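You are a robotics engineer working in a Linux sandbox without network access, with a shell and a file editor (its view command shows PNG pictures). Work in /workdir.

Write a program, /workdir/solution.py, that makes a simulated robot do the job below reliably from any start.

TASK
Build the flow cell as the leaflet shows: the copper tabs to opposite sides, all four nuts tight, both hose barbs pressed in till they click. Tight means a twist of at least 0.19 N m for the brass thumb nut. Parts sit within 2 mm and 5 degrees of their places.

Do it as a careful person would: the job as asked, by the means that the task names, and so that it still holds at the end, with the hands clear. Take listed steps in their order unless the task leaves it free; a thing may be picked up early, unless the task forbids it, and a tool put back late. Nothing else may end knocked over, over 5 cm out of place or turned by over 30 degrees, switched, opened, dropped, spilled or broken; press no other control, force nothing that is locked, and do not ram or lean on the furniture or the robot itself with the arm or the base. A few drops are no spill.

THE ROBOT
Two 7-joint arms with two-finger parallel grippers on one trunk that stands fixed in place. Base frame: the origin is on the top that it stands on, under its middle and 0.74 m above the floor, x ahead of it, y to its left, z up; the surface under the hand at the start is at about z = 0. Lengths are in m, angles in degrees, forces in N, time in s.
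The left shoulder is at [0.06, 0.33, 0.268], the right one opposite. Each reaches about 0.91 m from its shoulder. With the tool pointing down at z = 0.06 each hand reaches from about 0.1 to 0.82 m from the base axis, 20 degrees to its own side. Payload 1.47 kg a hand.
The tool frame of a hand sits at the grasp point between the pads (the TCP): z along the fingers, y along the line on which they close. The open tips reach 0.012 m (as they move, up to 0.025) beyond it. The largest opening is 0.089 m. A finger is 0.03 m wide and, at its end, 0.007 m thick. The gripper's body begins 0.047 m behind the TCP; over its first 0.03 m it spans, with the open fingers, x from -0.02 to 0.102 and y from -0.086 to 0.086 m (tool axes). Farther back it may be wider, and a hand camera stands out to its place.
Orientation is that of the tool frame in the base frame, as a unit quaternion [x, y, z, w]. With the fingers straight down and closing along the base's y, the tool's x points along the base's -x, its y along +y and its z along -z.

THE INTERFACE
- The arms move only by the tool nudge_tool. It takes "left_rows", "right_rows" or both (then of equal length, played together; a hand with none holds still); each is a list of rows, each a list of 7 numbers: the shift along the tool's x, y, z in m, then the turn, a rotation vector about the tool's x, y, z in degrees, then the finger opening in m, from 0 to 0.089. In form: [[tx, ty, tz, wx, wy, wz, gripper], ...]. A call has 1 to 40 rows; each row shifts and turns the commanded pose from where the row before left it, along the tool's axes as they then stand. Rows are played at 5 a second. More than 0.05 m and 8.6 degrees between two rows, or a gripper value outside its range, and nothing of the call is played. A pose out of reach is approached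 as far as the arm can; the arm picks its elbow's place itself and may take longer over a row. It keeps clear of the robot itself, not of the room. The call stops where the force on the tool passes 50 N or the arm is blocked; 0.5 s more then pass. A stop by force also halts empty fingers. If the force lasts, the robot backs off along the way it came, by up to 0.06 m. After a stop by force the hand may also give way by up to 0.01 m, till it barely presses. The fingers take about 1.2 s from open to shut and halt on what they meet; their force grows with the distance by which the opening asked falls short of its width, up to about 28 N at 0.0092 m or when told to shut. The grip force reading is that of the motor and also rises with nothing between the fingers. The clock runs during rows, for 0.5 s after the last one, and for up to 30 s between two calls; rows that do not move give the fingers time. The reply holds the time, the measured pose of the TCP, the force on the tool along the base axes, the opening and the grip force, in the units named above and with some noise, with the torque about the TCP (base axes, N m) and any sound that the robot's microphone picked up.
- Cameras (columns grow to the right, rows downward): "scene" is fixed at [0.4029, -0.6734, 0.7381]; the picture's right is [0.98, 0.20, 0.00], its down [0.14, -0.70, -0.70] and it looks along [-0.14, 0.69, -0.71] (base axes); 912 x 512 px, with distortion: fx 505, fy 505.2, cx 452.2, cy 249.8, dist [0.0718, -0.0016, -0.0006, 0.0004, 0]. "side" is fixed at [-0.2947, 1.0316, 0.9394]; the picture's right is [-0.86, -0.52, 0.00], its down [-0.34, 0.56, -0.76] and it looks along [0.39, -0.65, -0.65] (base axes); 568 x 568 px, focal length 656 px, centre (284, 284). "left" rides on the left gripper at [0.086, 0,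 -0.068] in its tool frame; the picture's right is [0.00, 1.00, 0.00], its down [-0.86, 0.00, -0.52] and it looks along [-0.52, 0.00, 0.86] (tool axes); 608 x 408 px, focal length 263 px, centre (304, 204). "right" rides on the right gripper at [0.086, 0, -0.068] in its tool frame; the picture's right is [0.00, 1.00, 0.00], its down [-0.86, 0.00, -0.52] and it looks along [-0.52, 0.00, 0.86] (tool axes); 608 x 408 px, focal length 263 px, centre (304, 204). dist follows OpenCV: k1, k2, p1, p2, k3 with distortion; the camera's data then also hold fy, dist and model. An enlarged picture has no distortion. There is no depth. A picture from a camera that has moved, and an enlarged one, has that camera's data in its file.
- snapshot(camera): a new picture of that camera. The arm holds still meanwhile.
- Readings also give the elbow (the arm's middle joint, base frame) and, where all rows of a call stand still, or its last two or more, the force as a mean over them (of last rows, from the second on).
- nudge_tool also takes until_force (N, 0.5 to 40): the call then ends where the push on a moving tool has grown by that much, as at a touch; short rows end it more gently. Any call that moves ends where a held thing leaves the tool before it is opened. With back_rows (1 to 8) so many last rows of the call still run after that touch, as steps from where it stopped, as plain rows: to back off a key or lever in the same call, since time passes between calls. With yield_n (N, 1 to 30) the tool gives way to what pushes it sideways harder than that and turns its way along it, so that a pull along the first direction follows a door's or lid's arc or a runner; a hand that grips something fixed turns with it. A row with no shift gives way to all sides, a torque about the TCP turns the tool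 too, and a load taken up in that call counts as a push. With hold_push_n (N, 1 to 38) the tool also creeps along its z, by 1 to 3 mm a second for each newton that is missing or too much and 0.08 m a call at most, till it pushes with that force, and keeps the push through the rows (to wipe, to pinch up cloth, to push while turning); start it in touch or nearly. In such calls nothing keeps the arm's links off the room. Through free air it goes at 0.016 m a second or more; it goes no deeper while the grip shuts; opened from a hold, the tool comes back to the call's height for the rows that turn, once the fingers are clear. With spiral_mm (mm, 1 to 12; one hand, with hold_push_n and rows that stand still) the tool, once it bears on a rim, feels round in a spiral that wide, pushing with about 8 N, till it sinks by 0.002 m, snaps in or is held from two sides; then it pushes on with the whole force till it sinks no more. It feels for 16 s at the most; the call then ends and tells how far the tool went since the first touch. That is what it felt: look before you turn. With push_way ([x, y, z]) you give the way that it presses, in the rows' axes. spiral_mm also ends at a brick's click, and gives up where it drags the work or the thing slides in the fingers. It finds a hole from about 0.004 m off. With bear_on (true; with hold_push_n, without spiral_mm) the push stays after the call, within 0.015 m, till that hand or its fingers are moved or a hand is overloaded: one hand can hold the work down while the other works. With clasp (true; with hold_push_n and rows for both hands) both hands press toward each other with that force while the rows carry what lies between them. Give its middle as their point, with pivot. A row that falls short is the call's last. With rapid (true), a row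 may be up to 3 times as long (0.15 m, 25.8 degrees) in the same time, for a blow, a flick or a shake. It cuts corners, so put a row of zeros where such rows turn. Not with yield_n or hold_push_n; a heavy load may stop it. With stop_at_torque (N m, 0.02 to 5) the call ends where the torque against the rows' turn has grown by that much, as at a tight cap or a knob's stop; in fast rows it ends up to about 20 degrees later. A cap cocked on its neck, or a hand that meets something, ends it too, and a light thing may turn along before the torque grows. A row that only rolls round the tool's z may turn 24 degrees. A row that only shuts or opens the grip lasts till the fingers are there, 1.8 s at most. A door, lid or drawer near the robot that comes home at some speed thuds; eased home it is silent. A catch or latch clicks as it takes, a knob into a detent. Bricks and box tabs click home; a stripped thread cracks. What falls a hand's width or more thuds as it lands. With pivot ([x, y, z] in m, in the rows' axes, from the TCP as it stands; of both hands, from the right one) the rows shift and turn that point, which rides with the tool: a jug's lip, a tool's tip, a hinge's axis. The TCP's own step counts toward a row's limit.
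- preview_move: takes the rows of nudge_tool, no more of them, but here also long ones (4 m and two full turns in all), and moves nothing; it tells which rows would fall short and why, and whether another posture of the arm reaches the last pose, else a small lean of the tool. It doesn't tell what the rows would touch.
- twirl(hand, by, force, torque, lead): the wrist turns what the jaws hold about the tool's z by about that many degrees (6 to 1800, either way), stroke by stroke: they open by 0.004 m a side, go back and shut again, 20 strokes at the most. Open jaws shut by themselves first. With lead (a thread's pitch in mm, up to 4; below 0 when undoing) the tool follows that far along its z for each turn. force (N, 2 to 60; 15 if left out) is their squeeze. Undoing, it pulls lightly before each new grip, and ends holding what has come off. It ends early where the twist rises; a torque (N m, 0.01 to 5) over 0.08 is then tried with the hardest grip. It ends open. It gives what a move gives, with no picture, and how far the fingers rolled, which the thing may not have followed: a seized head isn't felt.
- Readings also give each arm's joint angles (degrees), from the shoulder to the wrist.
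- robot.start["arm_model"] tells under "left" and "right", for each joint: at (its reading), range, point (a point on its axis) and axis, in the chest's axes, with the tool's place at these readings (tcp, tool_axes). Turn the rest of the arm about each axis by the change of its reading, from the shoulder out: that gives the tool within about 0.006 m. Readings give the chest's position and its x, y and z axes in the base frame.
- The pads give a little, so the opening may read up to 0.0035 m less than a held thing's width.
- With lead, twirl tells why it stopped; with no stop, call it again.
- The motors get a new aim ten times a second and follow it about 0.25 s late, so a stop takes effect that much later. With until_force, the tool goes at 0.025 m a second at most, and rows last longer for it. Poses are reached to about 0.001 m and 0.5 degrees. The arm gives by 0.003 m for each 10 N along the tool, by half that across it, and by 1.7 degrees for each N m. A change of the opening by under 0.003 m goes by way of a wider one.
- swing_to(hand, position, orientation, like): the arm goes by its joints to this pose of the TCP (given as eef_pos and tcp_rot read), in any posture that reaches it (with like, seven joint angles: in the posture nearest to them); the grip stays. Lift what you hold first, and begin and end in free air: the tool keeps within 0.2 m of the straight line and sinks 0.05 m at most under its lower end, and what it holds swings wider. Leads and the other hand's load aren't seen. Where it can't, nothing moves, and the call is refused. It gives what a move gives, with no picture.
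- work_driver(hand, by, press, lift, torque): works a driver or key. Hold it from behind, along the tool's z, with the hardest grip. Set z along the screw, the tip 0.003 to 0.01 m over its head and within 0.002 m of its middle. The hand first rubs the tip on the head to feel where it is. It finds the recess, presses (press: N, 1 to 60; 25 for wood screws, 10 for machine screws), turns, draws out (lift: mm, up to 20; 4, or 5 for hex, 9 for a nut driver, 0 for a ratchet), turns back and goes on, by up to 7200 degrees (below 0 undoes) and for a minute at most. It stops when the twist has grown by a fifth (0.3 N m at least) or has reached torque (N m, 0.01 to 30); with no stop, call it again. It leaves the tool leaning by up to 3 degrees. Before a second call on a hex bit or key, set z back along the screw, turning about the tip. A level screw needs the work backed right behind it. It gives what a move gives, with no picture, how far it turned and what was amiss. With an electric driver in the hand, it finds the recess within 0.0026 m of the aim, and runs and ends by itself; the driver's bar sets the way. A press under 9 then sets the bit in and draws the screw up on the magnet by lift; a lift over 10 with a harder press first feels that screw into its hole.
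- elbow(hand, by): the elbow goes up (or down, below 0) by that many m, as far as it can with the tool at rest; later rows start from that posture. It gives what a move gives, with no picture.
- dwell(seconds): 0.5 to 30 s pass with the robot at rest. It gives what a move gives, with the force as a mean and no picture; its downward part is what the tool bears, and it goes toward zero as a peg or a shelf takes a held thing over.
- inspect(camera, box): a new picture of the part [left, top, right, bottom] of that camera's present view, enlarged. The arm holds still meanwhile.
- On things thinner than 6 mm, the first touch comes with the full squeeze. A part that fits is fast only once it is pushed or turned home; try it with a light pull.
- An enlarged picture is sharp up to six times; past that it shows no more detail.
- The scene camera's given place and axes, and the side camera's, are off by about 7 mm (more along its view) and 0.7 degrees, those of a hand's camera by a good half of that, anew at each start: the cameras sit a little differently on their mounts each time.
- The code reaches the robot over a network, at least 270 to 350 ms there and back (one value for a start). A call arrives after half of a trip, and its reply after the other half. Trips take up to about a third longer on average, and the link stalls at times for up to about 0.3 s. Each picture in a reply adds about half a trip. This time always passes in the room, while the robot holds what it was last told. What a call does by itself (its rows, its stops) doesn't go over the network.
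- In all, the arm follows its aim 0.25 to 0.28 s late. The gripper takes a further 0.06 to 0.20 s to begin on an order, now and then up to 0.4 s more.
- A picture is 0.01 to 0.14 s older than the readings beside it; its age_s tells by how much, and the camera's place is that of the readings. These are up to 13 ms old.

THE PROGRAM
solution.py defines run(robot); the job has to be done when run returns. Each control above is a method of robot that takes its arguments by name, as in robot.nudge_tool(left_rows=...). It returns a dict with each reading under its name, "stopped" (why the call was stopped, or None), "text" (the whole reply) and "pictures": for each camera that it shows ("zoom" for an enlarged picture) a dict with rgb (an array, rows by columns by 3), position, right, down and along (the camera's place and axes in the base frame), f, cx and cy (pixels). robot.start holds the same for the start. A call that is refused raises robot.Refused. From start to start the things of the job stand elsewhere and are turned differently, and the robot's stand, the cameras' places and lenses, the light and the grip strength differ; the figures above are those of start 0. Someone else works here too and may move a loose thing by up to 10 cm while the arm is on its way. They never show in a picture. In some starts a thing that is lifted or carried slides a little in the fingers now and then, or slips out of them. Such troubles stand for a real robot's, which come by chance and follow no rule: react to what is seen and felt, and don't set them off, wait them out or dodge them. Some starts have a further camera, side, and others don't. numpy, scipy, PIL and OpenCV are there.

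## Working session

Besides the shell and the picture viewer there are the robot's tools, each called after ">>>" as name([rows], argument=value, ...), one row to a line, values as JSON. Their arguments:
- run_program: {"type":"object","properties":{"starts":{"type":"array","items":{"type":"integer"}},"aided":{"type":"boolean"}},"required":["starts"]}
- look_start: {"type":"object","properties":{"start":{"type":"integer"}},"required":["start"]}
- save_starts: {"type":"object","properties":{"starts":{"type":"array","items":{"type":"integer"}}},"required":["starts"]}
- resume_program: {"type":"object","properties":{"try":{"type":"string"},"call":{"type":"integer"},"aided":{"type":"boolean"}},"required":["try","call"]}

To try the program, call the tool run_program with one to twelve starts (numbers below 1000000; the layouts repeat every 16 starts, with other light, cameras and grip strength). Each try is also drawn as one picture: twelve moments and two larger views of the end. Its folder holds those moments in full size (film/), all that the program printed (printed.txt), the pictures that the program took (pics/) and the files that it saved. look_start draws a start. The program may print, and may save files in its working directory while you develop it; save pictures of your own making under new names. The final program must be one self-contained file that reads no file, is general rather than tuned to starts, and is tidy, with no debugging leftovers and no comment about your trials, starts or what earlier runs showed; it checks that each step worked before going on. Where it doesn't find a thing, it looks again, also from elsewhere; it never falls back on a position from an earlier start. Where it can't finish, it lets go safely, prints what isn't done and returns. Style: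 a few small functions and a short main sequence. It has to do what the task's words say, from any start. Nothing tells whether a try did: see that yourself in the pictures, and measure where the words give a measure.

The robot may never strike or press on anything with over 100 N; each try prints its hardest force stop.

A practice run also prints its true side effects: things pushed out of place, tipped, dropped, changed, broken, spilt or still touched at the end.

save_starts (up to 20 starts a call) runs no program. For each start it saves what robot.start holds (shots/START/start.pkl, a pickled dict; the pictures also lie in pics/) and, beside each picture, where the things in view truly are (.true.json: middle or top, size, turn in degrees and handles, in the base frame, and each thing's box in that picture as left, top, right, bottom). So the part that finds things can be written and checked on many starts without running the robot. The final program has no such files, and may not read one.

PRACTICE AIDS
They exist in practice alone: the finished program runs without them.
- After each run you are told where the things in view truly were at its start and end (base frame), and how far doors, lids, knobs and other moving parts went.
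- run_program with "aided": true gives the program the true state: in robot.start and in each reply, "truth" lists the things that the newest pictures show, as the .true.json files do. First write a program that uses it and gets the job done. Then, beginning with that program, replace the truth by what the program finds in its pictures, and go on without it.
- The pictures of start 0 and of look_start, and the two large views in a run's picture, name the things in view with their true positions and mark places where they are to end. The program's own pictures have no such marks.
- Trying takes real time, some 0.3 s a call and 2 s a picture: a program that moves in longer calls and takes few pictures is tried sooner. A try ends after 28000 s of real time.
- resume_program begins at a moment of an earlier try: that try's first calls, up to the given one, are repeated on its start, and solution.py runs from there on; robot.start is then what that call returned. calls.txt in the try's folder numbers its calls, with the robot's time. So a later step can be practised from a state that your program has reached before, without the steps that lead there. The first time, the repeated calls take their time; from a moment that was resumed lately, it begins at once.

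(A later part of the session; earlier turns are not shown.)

```bash
cd /workdir && cat src/c_*.py src/d_*.py
```

```text
# ---------------------------------------------------------------- finding things by colour

CELL = .0025
DARK, WHITE = ((-.1, .06), (-.12, .04), (-3, -.7)), ((0, .08), (-.02, .08), (.35, 2))
COLOURS = {'collector': ((.35, .62), (.38, .6), (-.8, 1)), 'gasket': ((.7, 1.1), (.05, .3), (-.5, 1)),
           'membrane': ((.1, .33), (.75, 1.4), (-.3, 1)), 'nut': ((.1, .33), (.75, 1.4), (-.7, 1)),
           'end plate': ((-.8, -.5), (-.65, -.45), (-.7, 1)), 'graphite': DARK, 'washer': DARK, 'barb': DARK,
           'insulator': WHITE, 'base': WHITE,
           'rack': ((-.45, -.2), (-.36, -.15), (-1, .3)), 'bench': ((0, 0), (0, 0), (-.25, .15))}
SECTIONS = {'base': .018, 'graphite': .01, 'end plate': .01, 'washer': .005, 'nut': .008, 'barb': .015}
WINDOWS = {'gasket': (.025, .017), 'membrane': (.023, .015), 'end plate': (.03, .017)}


def likeness(view, *kinds):
    """How much each pixel looks like one of some kinds of things, from 0 to 1."""
    likes = []
    for kind in kinds:
        low, high = np.float32(COLOURS[kind]).T
        slack = np.float32([.05, .05, .2] if kind == 'bench' else [.1, .15, .25])
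        likes.append(np.exp(-np.sum((np.maximum(np.maximum(low - view.tones, view.tones - high), 0) / slack) ** 2, -1)))
    return np.max(likes, 0)


def overlay(views, points, *kinds):
    """The likeness of a grid of points, as all views together have it."""
    trust = np.array([view.trust(points) for view in views])
    likes = [sample(likeness(view, *kinds), view.project(points)) for view in views]
    return np.float32(np.sum(trust * likes, 0) / (trust.sum(0) + .01))


@lru_cache(None)
def template(kind, yaw):
    """A filter that answers to the cross section of a part."""
    steps, height = CELL * np.arange(-36, 37), SECTIONS.get(kind, .002)
    points = np.stack(np.meshgrid(steps, steps, [height], indexing='ij'), -1)[:, :, 0] @ rot('z', yaw)
    gap = distance(SOLIDS[kind][(SOLIDS[kind][:, 5] < height) & (height < SOLIDS[kind][:, 6])], points)
    window = np.all(np.abs(points[..., :2]) < WINDOWS.get(kind, 0), -1)
    solid, ring = (gap < 0) & ~window, (gap > .005) & (gap < .013) | window
    return np.float32(solid / solid.sum() - 1.5 * ring / ring.sum())


def spot(kind, views, grid, heights=(0, .013)):
    """The places of a kind of thing on a part of the bench, the likeliest first, each with its score."""
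    tried, scores, found = [], [], []
    for height in heights:
        likes, factor = overlay(views, grid + (height + SECTIONS.get(kind, .002)) * Z, kind), 1
        if COLOURS[kind] is DARK and kind in ROUND:
            stem = cv2.dilate(overlay(views, grid + (height + .03) * Z, kind), np.ones((3, 3)))
            factor = .5 + stem if kind == 'barb' else 1 - stem * (len(views) > 1)
        for yaw in range(0, 1 if kind in ROUND else 360 if kind == 'collector' else 180, 6):
            tried.append(Pose(height * Z, rot('z', yaw)))
            scores.append(cv2.filter2D(likes, -1, template(kind, yaw)) * factor)
    best, which = np.max(scores, 0), np.argmax(scores, 0)
    if kind in (*ROUND, 'base') and max(heights) < .02:
        best *= 1 - np.minimum(4 * cv2.blur(overlay(views, grid, 'rack', 'end plate'), (25, 25) if kind in ROUND else (51, 51)), .7)
    while best.max() > .12 and len(found) < 40:
        at = np.unravel_index(best.argmax(), best.shape)
        found.append((best[at], tried[which[at]] + grid[at]))
        best[np.linalg.norm(grid - grid[at], axis=2) < (.02 if kind in ROUND else .05)] = 0
    return found


@lru_cache(None)
def skin(kind):
    """The coloured surface of a shape as small patches: their places from its middle, and their normals times their areas."""
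    solids = SOLIDS[kind]
    points = np.random.default_rng(0).uniform(corners(solids).min(0), corners(solids).max(0), (90000, 3))
    points = points[(np.abs(distance(solids, points) + .0003) < .0003) & np.any(np.abs(points[:, :2]) > WINDOWS.get(kind, 0), 1)]
    normals = unit(np.stack([distance(solids, points + 1e-5 * axis) - distance(solids, points) for axis in (X, Y, Z)], 1))
    patches = np.unique(np.c_[points / (.002 + solids[0, 2] / 6), normals].round(), axis=0, return_inverse=True)[1].ravel()
    members = patches == np.flatnonzero(np.bincount(patches) > len(points) / 1000)[:, None]
    return members @ points / members.sum(1, keepdims=True) - middle(kind), members @ normals / len(points)


def evidence(view, kind, known):
    """How much each pixel speaks for a stray part; big patches and known things of its colour don't."""
    like, same = likeness(view, kind), np.zeros(view.rgb.shape[:2], np.uint8)
    for thing in sorted(known, key=lambda thing: thing.pose.p[2]):
        for prism in SOLIDS[thing.kind][:2]:
            paint(same, view.project(thing.pose.out(corners(prism[None]))), COLOURS[thing.kind][:2] == COLOURS[kind][:2])
    size = 1000 * SOLIDS[kind][0, 2]
    speaks = 1.8 * like - .8 - cv2.blur(like, (int(4 * size) + 20,) * 2)
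    speaks = np.where(cv2.dilate(same, np.ones((5, 5))), np.minimum(speaks, 0), speaks) * view.unmasked
    return np.pad(cv2.GaussianBlur(speaks, (0, 0), .5 + size / 20)[1:-1, 1:-1], 1)


def hunt(kind, views, known, near):
    """The likeliest poses of a part that may lie, lean or stand anyhow, found by its colour."""
    maps, (points, normals), chance = [evidence(view, kind, known) for view in views], skin(kind), np.random.default_rng(0)

    def score(p, R):
        world = p[:, None] + points @ R.transpose(0, 2, 1)
        total = 50 * np.minimum(world[..., 2].min(1), 0) - .3 * np.linalg.norm((p - near)[:, :2], axis=1)
        for view, image in zip(views, maps):
            ray = view.camera.p - p
            areas = np.maximum((unit(ray)[:, None] @ R)[:, 0] @ normals.T, 0) * .06 / np.sum(ray ** 2, 1, keepdims=True)
            total += np.sum(areas * sample(image, view.project(world)), 1)
        return total

    grid = np.concatenate([level(near[:2], (.17, .17), .005) + z * Z for z in np.arange(.002, .11, .005)])
    seeds = grid.reshape(-1, 3)[np.argsort(-sum(sample(image, view.project(grid)) for image, view in zip(maps, views)).ravel())[:600]]
    p, R, size = np.repeat(seeds, 8, 0), Rotation.random(8 * len(seeds), 0).as_matrix(), SOLIDS[kind][0, 2]
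    best = np.argsort(-score(p, R))
    for count, spread in zip(np.geomspace(400, 20, 60).astype(int), np.geomspace(.5, .04, 60)):
        twists = chance.normal(size=(12 * count, 6)) * chance.uniform(size=(12 * count, 1)) * spread
        twists[::12] = 0
        p, R = np.repeat(p[best[:count]], 12, 0) + size * twists[:, :3] / 2, np.repeat(R[best[:count]], 12, 0) @ turned(twists[:, 3:])
        scores = score(p, R)
        best = scores.reshape(-1, 12).argmax(1) + np.arange(0, len(p), 12)
        best = best[np.argsort(-scores[best])]
    found = []
    for i in best:
        pose = Pose(p[i] - R[i] @ middle(kind), R[i])
        if all(distance(SOLIDS[kind], other.into(pose.out(cloud(kind)))).max() > size / 5 for _, other in found):
            found.append((scores[i], pose))
    return found


def polish(kind, pose, views, covers, tries, give=FREE):
    """Fits a shape's edges, beginning again near the best pose so far till nearly all of them are met."""
    best, chance, size = fit(kind, pose, views, give, covers=covers), np.random.default_rng(0), np.abs(cloud(kind)).max()
    spread = np.minimum(give, (.002 if kind in ROUND else .006) * np.repeat((1, 1 / size), 3))
    for attempt in range(tries):
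        if best[1] > (.7 if kind in ('barb', 'base') else .8):
            break
        pose = best[0].nudged(chance.normal(size=6) * chance.integers(2, size=6) * spread) if attempt else pose
        pose = fit(kind, pose, views, give, (.004, .003, .003, .002), covers=covers)[0]
        best = max(best, fit(kind, pose, views, give, covers=covers), key=share_of)
    return best


def share_of(fitted):
    return fitted[1]


def estimate(kind, rough, wide, close, covers, askew=False):
    """Fits a part's pose, first to its colour, then to its edges; a round one that may be askew is tried all ways."""
    maps, found = [likeness(view, kind) for view in wide], [polish(kind, rough, close, covers, 1)]
    leans = [rot('y', 180)] + [rot('z', yaw) @ rot('y', tilt) for tilt in (40, 90, 140) for yaw in range(0, 360, 60)]
    for lean in [np.eye(3)] + leans * (askew and kind in ROUND):
        if max(found, key=share_of)[1] < .7 + .1 * askew:
            pose = rough @ Pose(middle(kind) - lean @ middle(kind), lean)
            if len(found) == 1:
                give = FREE if askew or kind not in ROUND else FREE * [1, 1, 1, .01, .01, .01]
                pose = fit(kind, pose, wide, give, (.012, .01, .008, .006, .004, .003, .003), maps, covers)[0]
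            found.append(polish(kind, fit(kind, pose, close, give, (.003, .003, .002), covers=covers)[0], close, covers, 1))
    pose, share = polish(kind, max(found, key=share_of)[0], close, covers, 40)
    return righted(kind, pose), share


def righted(kind, pose):
    """Of the poses in which a shape looks the same, the one with its top up and, if it is round, its y axis level."""
    if pose.R[2, 2] < 0 and kind not in ('nut', 'barb', 'end plate'):
        pose = pose @ Pose(2 * middle(kind), rot('x', 180))
    if kind in ROUND:
        x, y, z = pose.R[:, 2]
        pose = Pose(pose.p, rot('z', np.degrees(np.arctan2(y, x))) @ rot('y', np.degrees(np.arctan2(np.hypot(x, y), z))))
    return pose if kind == 'end plate' else levelled(pose)


def bulky(views, grid):
    """How high the big things round the work may stand: they rise steeply from the bench top that shows."""
    floor = cv2.blur(overlay(views, grid, 'bench', 'rack', 'end plate', 'gasket', 'collector', 'membrane'), (3, 3)) > .45
    labels = cv2.connectedComponents(np.uint8(floor), connectivity=4)[1]
    depth = CELL * cv2.distanceTransform(np.uint8(labels != np.bincount(labels[floor]).argmax()), cv2.DIST_L2, 5)
    near = CELL * cv2.distanceTransform(np.uint8(depth < .064), cv2.DIST_L2, 5) < .09
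    return np.minimum(2.4 * depth, .28) * near


def clutter(views, kind, pose):
    """Low things round a part on the bench top: where no view shows that top."""
    grid = level(pose.p[:2], (.08, .08), CELL) + .005 * Z
    clear = np.max([sample(likeness(view, 'bench'), view.project(grid)) * (view.trust(grid) > .1) for view in views], 0)
    points = grid[(clear < .45) & (pose.out(middle(kind))[2] < middle(kind)[2] + .007)] + .005 * Z
    return points[distance(SOLIDS[kind], pose.into(points)) > .007]
# ---------------------------------------------------------------- arms

UPPER_ARM, FOREARM, WRIST = np.array([(.0525, 0, .293), (.3425, 0, .0775), (.076, 0, -.247)])
OPEN = .089


def down(yaw, lean=0):
    """The tool pointing down, its camera looking toward yaw, leaning about the line on which it closes."""
    return rot('z', yaw) @ np.diag([-1., 1, -1]) @ rot('y', lean)


def wrap(degrees):
    return (degrees + 180) % 360 - 180


def tip(width):
    """How far the finger tips reach beyond the TCP."""
    return np.sqrt(.055 ** 2 - (width / 2 - .009) ** 2) - .03


def fingers(width):
    """The fingers as prisms in the tool frame."""
    half, end = 500 * width, 1000 * tip(width)
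    parts = ((3.5, 3.5, end - 10, end), (5.5, 5.5, end - 26, end - 10), (12, 14, -47, end - 26))
    return mm(*[(0, side * (half + y), 15, b, 0, low, high) for side in (1, -1) for y, b, low, high in parts])


def gripper(width):
    """The fingers, the gripper's body, the camera and the wrist."""
    return np.r_[fingers(width), mm((0, 0, 20, 86, 0, -80, -47), (85, 0, 17, 47, 0, -100, -50),
                                    (30, 0, 68, 45, 20, -140, -72), disc(45, -290, -140))]


def inverse_kinematics(pose):
    """The postures of a right arm with its shoulder at the origin that reach a pose, and their elbows."""
    roll = np.tile(np.arange(-174, 175, 3.), 2)
    side = np.repeat([1, -1], len(roll) // 2)
    hand = pose.R @ np.diag([1., -1, -1]) @ rot('z', roll)
    wrist, axis = pose.p - hand @ WRIST, hand[:, :, 1]
    a, b = np.linalg.norm(UPPER_ARM), np.linalg.norm(FOREARM)
    with np.errstate(invalid='ignore'):
        bend = np.arccos((np.sum(wrist ** 2, 1) - a * a - b * b) / (2 * a * b))
        bend = 90 + np.degrees(bend - np.arctan2(*UPPER_ARM[::-2]) + np.arctan2(*FOREARM[::-2]))
        span = rot('y', 90 - bend) @ UPPER_ARM + FOREARM
        flat = wrist - axis * np.sum(wrist * axis, 1)[:, None]
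        cosine = span[:, :1] / np.linalg.norm(flat, axis=1)[:, None]
        along = unit(flat) * cosine + np.cross(axis, unit(flat)) * side[:, None] * np.sqrt(1 - cosine ** 2)
        up = (wrist - along * span[:, :1]) / span[:, 2:]
        fore = np.stack([along, np.cross(up, along), up], -1)
        upper, M = fore @ rot('y', 90 - bend), fore.transpose(0, 2, 1) @ hand
        angles = np.degrees([np.arctan2(upper[:, 1, 2], upper[:, 0, 2]), np.arccos(np.clip(upper[:, 2, 2], -1, 1)),
                             np.arctan2(upper[:, 2, 1], -upper[:, 2, 0]), np.radians(bend),
                             np.arctan2(M[:, 2, 1], M[:, 1, 1]), np.arctan2(M[:, 0, 2], M[:, 0, 0]) + np.pi / 2,
                             np.radians(roll)]).T
        angles = np.r_[angles, angles * [1, -1, 1, 1, 1, 1, 1] + [180, 0, 180, 0, 0, 0, 0]]
        return wrap(angles), np.tile(upper @ UPPER_ARM, (2, 1))


class Hand:
    """One arm with its gripper and its camera."""

    def __init__(self, robot, name):
        self.robot, self.name, self.lens = robot, name, Lens()
        model, self.picture = robot.start['arm_model'][name], robot.start['pictures'][name]
        self.shoulder = np.add(robot.start['chest position'], model['point'][0])
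        self.limits = np.array(model['range']).T
        self.side = 1 if name == 'left' else -1
        self.read(robot.start)
        self.aim, self.grip, self.clicked = self.pose, min(self.width, OPEN), False
        self.mount = self.pose.inverse() @ View(self.picture, self.lens).told

    def read(self, reply):
        own = {key.split('_', 1)[1]: value for key, value in reply.items() if key.startswith(self.name + '_')}
        self.pose = Pose(own['eef_pos'], Rotation.from_quat(own['tcp_rot']).as_matrix())
        self.joints, self.elbow = np.array(own['joint angles']), np.array(own['elbow'])
        self.width, self.force = own['gripper_width'], np.array(own['ft_force'])

    def call(self, control, aim=None, **arguments):
        """Uses a control that moves the arm, and keeps track of the pose that the arm was told."""
        try:
            reply = getattr(self.robot, control)(**arguments)
        except self.robot.Refused as refusal:
            raise Refusal(f'{control} was refused: {refusal}')
        self.read(reply)
        self.clicked = 'snap' in str(reply.get('heard'))
        if aim is None or reply['stopped']:
            aim = self.pose
        self.aim = aim.nudged(.35 * np.r_[self.pose.p - aim.p, turn_of(self.pose.R @ aim.R.T)])
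        if 'left the tool' in str(reply['stopped']):
            raise Trouble('it slipped out of the fingers')
        return reply

    def postures(self, pose):
        """The postures that reach a pose, the easiest first, and how awkward they are."""
        angles, elbows = inverse_kinematics(pose + -self.shoulder)
        angles[:, ::2] *= -self.side
        with np.errstate(invalid='ignore'):
            margins = np.minimum(angles - self.limits[0], self.limits[1] - angles)
            fine = (margins.min(1) > 3) & (angles[:, 3] < 154) & (elbows[:, 2] > -.02)
        angles, margins, elbows = angles[fine], margins[fine], elbows[fine]
        cost = np.sum(np.maximum(1 - margins / 25, 0) ** 2, 1) * 3 + (.3 - elbows[:, 2]) * 3
        cost += np.abs(angles[:, 4]) / 90 + np.abs(angles[:, 2]) / 200
        return angles[np.argsort(cost)], np.sort(cost)

    def strain(self, *poses):
        """How awkward the hardest of some poses is."""
        return max(min(self.postures(pose)[1], default=np.inf) for pose in poses)

    def rows(self, path, step, turn=8.5):
        """The rows that lead along a path, each with the pose that it ends in."""
        rows, at = [], self.aim
        for goal in path:
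            shift, angle = goal.p - at.p, turn_of(at.R.T @ goal.R)
            count = int(max(np.linalg.norm(shift) / step, np.degrees(np.linalg.norm(angle)) / turn) + 1)
            for _ in range(count):
                row = [*(shift @ at.R / count).tolist(), *np.degrees(angle / count).tolist(), self.grip]
                at = Pose(at.p + shift / count, at.R @ turned(angle / count))
                rows.append((row, at))
        return rows

    def hindrance(self, *path):
        """What keeps the arm from getting along a path from where it stands, if anything."""
        text = self.robot.preview_move(**{self.name + '_rows': [row for row, _ in self.rows(path, 1, 170)]})['text']
        note('preview', text[:400]) if 'every row is in reach' not in text else None  #D
        return None if 'every row is in reach' in text else text

    def move(self, *path, step=.045, **options):
        """Goes straight from pose to pose; tells why it stopped, if it did."""
        rows = self.rows([*path, path[-1]], step)
        for first in range(0, len(rows), 40):
            batch, poses = zip(*rows[first:first + 40])
            reply = self.call('nudge_tool', poses[-1], **{self.name + '_rows': list(batch)}, **options)
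            if reply['stopped']:
                return reply['stopped']

    def shift(self, *path, step=.045):
        """A move through free air, which nothing should stop."""
        stopped = self.move(*path, step=step)
        if stopped:
            raise Trouble(f'the {self.name} hand was {stopped}')

    def rub(self, centre, radius, twist=0):
        """Goes to and fro through centre in ever shorter strokes, each in another direction."""
        sizes = np.linspace(1, .3, 14)
        self.shift(centre, *[Pose(centre.p + rot('z', 164 * i) @ X * radius * size, rot('z', (-1) ** i * twist * size) @ centre.R)
                             for i, size in enumerate(sizes)], centre, step=.0022)

        self.grip = float(np.clip(opening, 0, OPEN))
        self.call('nudge_tool', self.aim, **{self.name + '_rows': [[0] * 6 + [self.grip]] * 2})

    def swing(self, pose, posture):
        """Changes the arm's posture on the way to a pose, in stages so that the tool strays little."""
        joints, route = self.joints, self.route(pose)
        stages = int(np.abs(posture - joints).max() / 70) + 1
        for stage in range(1, stages + 1):
            goal = route[(len(route) - 1) * stage // stages]
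            like = joints + (posture - joints) * stage / stages
            if self.call('swing_to', goal, hand=self.name, position=goal.p.tolist(), like=like.tolist(),
                         orientation=Rotation.from_matrix(goal.R).as_quat().tolist())['stopped']:
                raise Trouble(f'the {self.name} arm met something')

    def bearing(self, pose):
        return np.degrees(np.arctan2(*(pose.p - self.shoulder)[1::-1]))

    def route(self, goal):
        """A way to goal: round the arm's column, the wrist turning the way that it has room."""
        start = self.aim
        sweep = self.bearing(goal) - self.bearing(start)
        spin = wrap(goal.yaw - start.yaw) + np.array([0, 360, -360])
        spin = spin[np.argmin(np.abs(self.joints[6] + self.side * (spin - sweep)))]
        lean = turn_of(start.R.T @ rot('z', -spin) @ goal.R)
        least = min(.27, apart(start, Pose(self.shoulder)), apart(goal, Pose(self.shoulder)))
        path = []
        for s in np.linspace(0, 1, 2 + int(max(apart(start, goal) / .04, np.hypot(spin, np.degrees(np.linalg.norm(lean))) / 8))):
            p = start.p * (1 - s) + goal.p * s
            out = (p - self.shoulder) * [1, 1, 0]
            p += unit(out) * max(least - np.linalg.norm(out), 0)
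            path.append(Pose(p, rot('z', spin * s) @ start.R @ turned(lean * s)))
        return path

    def tucked(self, pose):
        """A pose drawn up and in toward the arm's column, where the arm has room to swing."""
        out = (pose.p - self.shoulder) * [1, 1, 0]
        return Pose(self.shoulder + unit(out) * np.clip(np.linalg.norm(out), .23, .34) - .02 * Z, pose.R)

    def facing(self, target, yaw, slant, reach):
        """The tool pose whose camera sees target toward yaw, slant degrees from straight down."""
        R = down(yaw, np.degrees(np.arccos(self.mount.R[2, 2])) - slant)
        return Pose(target - R @ self.mount.out(reach * Z), R)

    def look(self, points=None):
        """Takes a picture, enlarged round some points if they are given."""
        if points is None:
            picture = self.robot.snapshot(camera=self.name)['pictures'][self.name]
        else:
            frame = View(self.picture, self.lens)
            frame.told = self.pose @ self.mount
            uv, size = frame.project(points), np.array(frame.rgb.shape[1::-1])
            half = size / 2 * np.clip(np.max((np.ptp(uv, axis=0) + 30) / size), 1 / 5, 1)
            middle = np.clip((uv.min(0) + uv.max(0)) / 2, half, size - half)
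            box = np.r_[middle - half, middle + half].tolist()
            picture = self.robot.inspect(camera=self.name, box=box)['pictures']['zoom']
        return View(picture, self.lens, [(self.pose, fingers(self.width))])
```

```bash
cd /workdir && cat src/e_*.py
```

```text
# ---------------------------------------------------------------- what is known of the bench

GRIPS = {'collector': (.052, -.002), 'graphite': (.052, .004), 'gasket': (.052, -.002),
         'membrane': (.052, -.0015), 'insulator': (.052, -.001), 'end plate': (.034, .0135),
         'washer': (.016, .001), 'nut': (.0256, .0075), 'barb': (.014, .011)}
PLAY, EMPTY, NUT_UP, NUT_DOWN = .01, .001, .0886, .0825
WHOLE_BENCH = level((.36, .05), (.42, 1), CELL)
Grip = namedtuple('Grip', 'cost pose width final')


class Thing:
    """A part, with the low things round it that the fingers should avoid, and what was tried on it so far."""

    def __init__(self, kind, pose):
        self.kind, self.pose, self.snags = kind, pose, np.zeros((0, 3))
        self.failures, self.holders, self.dropped = [], [], False

    @property
    def middle(self):
        return self.pose.out(middle(self.kind))

    @property
    def cloud(self):
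        return self.pose.out(cloud(self.kind))

    def coincides(self, pose):
        return apart(self.pose, pose) < (.015 if self.kind in ROUND else .04)

    def gap(self, points):
        """How far points are from it, seen from above."""
        return np.linalg.norm(self.cloud[:, :2] - points[..., None, :2], axis=-1).min(-1)


def grasp(kind, spin, lean=0, slide=0):
    """The tool's pose in the frame of a part that it holds."""
    width, height = GRIPS[kind]
    R = down(spin, lean)
    pad = np.array([-.01 * np.sign(np.round(R[2, 0], 3)), 0, tip(width)])
    return Pose([slide, 0, height + .005 * abs(R[2, 0])] - R @ pad, R)


def plain_grips(kind):
    """The grips across a part's width; with the final ones it may be put in at once."""
    spins = range(0, 360, 15 if kind in ROUND else 180)
    slides = (0, .012, -.012, .024, -.024) if SOLIDS[kind][0, 2] == .044 else (0,)
    return [Grip(abs(lean) / 10 + 60 * abs(slide), grasp(kind, spin, lean, slide), GRIPS[kind][0], abs(lean) < 30 or kind not in ('washer', 'nut'))
            for lean, spin, slide in product((0, 15, -15, 30, -30, 45, -45), spins, slides)]


def odd_grips(thing):
    """Grips on what stands up of a part that lies askew, just to get it out and to right it."""
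    points, size, below, grips = skin(thing.kind)[0], SOLIDS[thing.kind][0, 2], -thing.pose.R[2], []
    slides, depths = ((0, .009, -.009), (size + .002, size - .002)) if thing.kind in ROUND else ((0, .018, -.018, .036, -.036), (.012, .007))
    for across, lean, slide, depth in product((Y, -Y, Z, -Z), (0, 22, -22, 45, -45), slides, depths):
        if abs(below @ across) < .8:
            sideways = unit(np.cross(across, below))
            R = np.c_[sideways, across, np.cross(sideways, across)] @ rot('y', lean)
            band = (points @ R)[np.abs(points @ R[:, 0] - slide) < .012]
            end = band[:, 2].min(initial=1) + depth
            between = band[band[:, 2] < end, 1]
            if len(between) > 2:
                width = np.ptp(between) + .0006
                pose = Pose(middle(thing.kind) + R @ [slide, between.min() + np.ptp(between) / 2, end - tip(width)], R)
                if R[2, 2] < .8 and width < OPEN - PLAY and (thing.pose @ pose).out(corners(fingers(width)))[:, 2].min() > 0:
                    grips.append(Grip(5 + 2 * R[2, 2] + abs(lean) / 60 + 30 * abs(slide) + 200 * (depths[0] - depth), pose, width, False))
    return grips


def backed(pose, by):
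    return pose @ Pose(-by * Z)


def clearance(pose, prisms, points):
    """How far some prisms that ride on the tool stay from points."""
    near = points[np.linalg.norm((points - pose.p)[:, :2], axis=1) < .26]
    return distance(prisms, pose.into(near)).min(initial=.15)


def by_cost(items):
    return sorted(items, key=lambda item: item[0])


class Bench:
    """The hands, the things round them, and the ways between these."""

    def __init__(self, robot):
        self.hands, self.able, self.busy = [Hand(robot, 'left'), Hand(robot, 'right')], [], None
        self.base, self.built, self.loose, self.absent, self.wanted = None, [], [], [], []
        self.tall = self.vacant = np.zeros((0, 3))
        self.load, self.grip, self.held, self.surveys, self.wall = None, None, None, 0, np.inf

    def things(self, but=None):
        return [thing for thing in (self.base, *self.built, *self.loose) if thing and thing is not but]

    def obstacles(self, but=None):
        return np.concatenate([self.tall, *[thing.cloud for thing in self.things(but)]])

    def covers(self, near=None):
        """What stands on the base and may hide things; for a part, the base and its neighbours too."""
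        things = self.built + ([self.base, *self.loose] if near else [])
        return [(thing.pose, SOLIDS[thing.kind]) for thing in things
                if not near or thing is not near and apart(thing.pose, near.pose) < .15]

    def move_base(self, pose):
        before, pose = self.base.pose.inverse(), Pose(pose.p * [1, 1, 0], rot('z', pose.yaw))
        for thing in self.built:
            thing.pose = pose @ before @ thing.pose
        self.base.pose = pose

    def plausible(self, kind, pose, but=None):
        """If a thing may lie somewhere: not in a place that something else is known to take."""
        for thing in self.things(but):
            if thing in self.loose and thing.kind == kind and thing.coincides(pose):
                return False
            if thing.kind == 'base':
                in_the_way = pose.p[2] < .012
            else:
                in_the_way = kind in ROUND and (thing in self.loose or thing.kind in ROUND) and thing.middle[2] > pose.p[2] - .007
            if in_the_way and thing.gap(pose.p) < .007:
                return False
        return np.linalg.norm(self.tall[:, :2] - pose.p[:2], axis=1).min(initial=1) > .01

    def park(self, hand):
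        bearing = 65 * hand.side
        self.travel(hand, Pose(hand.shoulder + rot('z', bearing) @ [.32, 0, .08], down(bearing + 180)), alone=False)

    def way(self, hand, goal):
        """A route to goal that keeps off the wall and goes over what stands on the bench; a load is carried low."""
        points, body, route = self.obstacles(self.load), gripper(hand.width), hand.route(goal)
        if self.load:
            load = self.held.out(corners(SOLIDS[self.load.kind]))
            body = np.r_[body, mm(disc(1000 * np.hypot(*load.T[:2]).max() + 10, -47, 1000 * load[:, 2].max()))]
        for i, pose in enumerate(route[1:-1], 1):
            pose += (min(0, self.wall - .02 - pose.out(corners(body))[:, 0].max()), 0, .055 - pose.out(load)[:, 2].min() if self.load else 0)
            while pose.p[2] < .36 and clearance(pose, body, points) < .015:
                pose += .01 * Z
            route[i] = pose
        heights = np.pad([pose.p[2] for pose in route], 1)
        return [Pose([*pose.p[:2], heights[i:i + 3].max()], pose.R) for i, pose in enumerate(route)] + [goal]

    def travel(self, hand, goal, *then, alone=True):
        """Takes a hand through free air to goal, in a posture from which it can go on to further poses."""
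        if alone and self.busy is not hand:
            self.park(self.hands[hand is self.hands[0]])
            self.busy = hand
        if hand.elbow[2] < .42:
            hand.call('elbow', hand.aim, hand=hand.name, by=.2)
        postures = hand.postures((goal, *then)[-1])[0]
        others = [posture for posture in postures if np.abs(posture - postures[0]).max() > 90]
        twisted = not self.load and len(postures) > 0 and bool(abs(hand.joints[4]) > 100 > abs(postures[0][4]))
        for posture in [None][twisted:] + list(postures[:1]) + others[:1]:
            if posture is not None:
                hand.shift(*self.way(hand, hand.tucked(hand.aim)))
                if hand.pose.p[2] > .19:
                    with suppress(Refusal):
                        hand.swing(hand.tucked(goal), posture)
            route = self.way(hand, goal)
            hindrance = hand.hindrance(route[0], *route[-2:0:-4][::-1], goal, *then)
            if not hindrance:
                return hand.shift(*route)
            if 'no clear posture' in hindrance:
                break
        raise Refusal(f'the {hand.name} hand finds no way')

    def free(self, hand, pose, width, points, gap):
        """If the gripper has room at a pose."""
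        shape = gripper(width)
        posts = [(arm.shoulder, .068 if arm is hand else .14) for arm in self.hands] + [(.268 * Z, .05)]
        body = pose.out(corners(shape[6:]))
        return (all(clearance(pose, shape, top + np.arange(-.26, .08, .02)[:, None] * Z) > room for top, room in posts)
                and body[:, 2].min() > .015 and body[:, 0].max() < self.wall - .01 and clearance(pose, shape, points) > gap)

    def viewpoint(self, hand, target, slant, reach, taken=(), aside=0):
        """A handy tool pose for a look at target, if it can be from another side than those taken."""
        points, found = self.obstacles(), []
        screens = points[(points[:, 2] > target[2] + .025) & (np.linalg.norm(points - target, axis=1) < reach)]
        for yaw in range(0, 360, 20):
            pose = hand.facing(target + rot('z', yaw) @ Y * aside, yaw, slant, reach)
            cost = hand.strain(pose)
            if cost < 3 and self.free(hand, pose, OPEN, points, .02):
                off_line = np.linalg.norm(np.cross(screens - target, unit((pose @ hand.mount).p - target)), axis=1)
                cost += 2 * (off_line.min(initial=1) < .02) + abs(wrap(pose.yaw - hand.pose.yaw)) / 200
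                found.append((cost - min([70] + [abs(wrap(pose.yaw - other.yaw)) for other in taken]) / 15, pose))
        if not found:
            raise Trouble(f'the {hand.name} hand has no place to look from')
        return by_cost(found)[0][1]

    def effort(self, hand, tool, width, points):
        """How awkward it is to let go of a load with the tool at a pose."""
        strain = hand.strain(tool, tool + .07 * Z)
        if strain > 4 or not self.free(hand, tool + .002 * Z, width + .006, points, .001):
            return np.inf
        return strain + 100 * max(.006 - clearance(tool, gripper(width + .006), points), 0)

    def delivery(self, hand, thing, held, target):
        """Of the poses that a held part may be given at target, the handiest, with its cost."""
        points = self.obstacles(thing)
        points = points[points[:, 2] > target.p[2] + .004]
        spins = range(0, 360, 20 if thing.kind in ROUND else 360 if thing.kind == 'collector' else 180)
        poses = [target @ Pose(R=rot('z', spin)) for spin in spins]
        return by_cost([(self.effort(hand, pose @ held.inverse(), GRIPS[thing.kind][0], points), pose) for pose in poses])[0]

    def plan(self, thing, target):
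        """The best way to take a thing up: a hand and a grip."""
        points, deliveries, best = self.obstacles(thing), {}, (30, None, None)
        for grip, hand in product(by_cost(plain_grips(thing.kind) + odd_grips(thing)), self.able):
            tool, width = thing.pose @ grip.pose, grip.width + PLAY
            cost = grip.cost + (tool.tilt / 40) ** 2 + .4 * (hand is not self.busy) + .6 * thing.holders.count(hand)
            cost += sum(.4 + 4 * (np.linalg.norm(turn_of(R.T @ tool.R)) < .5) for other, R in thing.failures if other is hand)
            if cost > best[0] or tool.R[2, 2] > -.5:
                continue
            cost += hand.strain(tool, backed(tool, .07))
            if cost > best[0] or not self.free(hand, tool, width, points, -.002):
                continue
            key = hand, round(grip.pose.R[2, 0], 2) if thing.kind in ROUND else id(grip)
            if target and grip.final and key not in deliveries:
                deliveries[key] = self.delivery(hand, thing, grip.pose.inverse(), target)[0]
            gap = clearance(tool, gripper(width), np.r_[points, thing.snags])
            cost += 150 * max(.008 - gap, 0) + 2 * (gap < 0) + (min(deliveries.get(key, 0), 5) if grip.final else 4)
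            best = by_cost([best, (cost, hand, grip)])[0]
        return best[1:]
```

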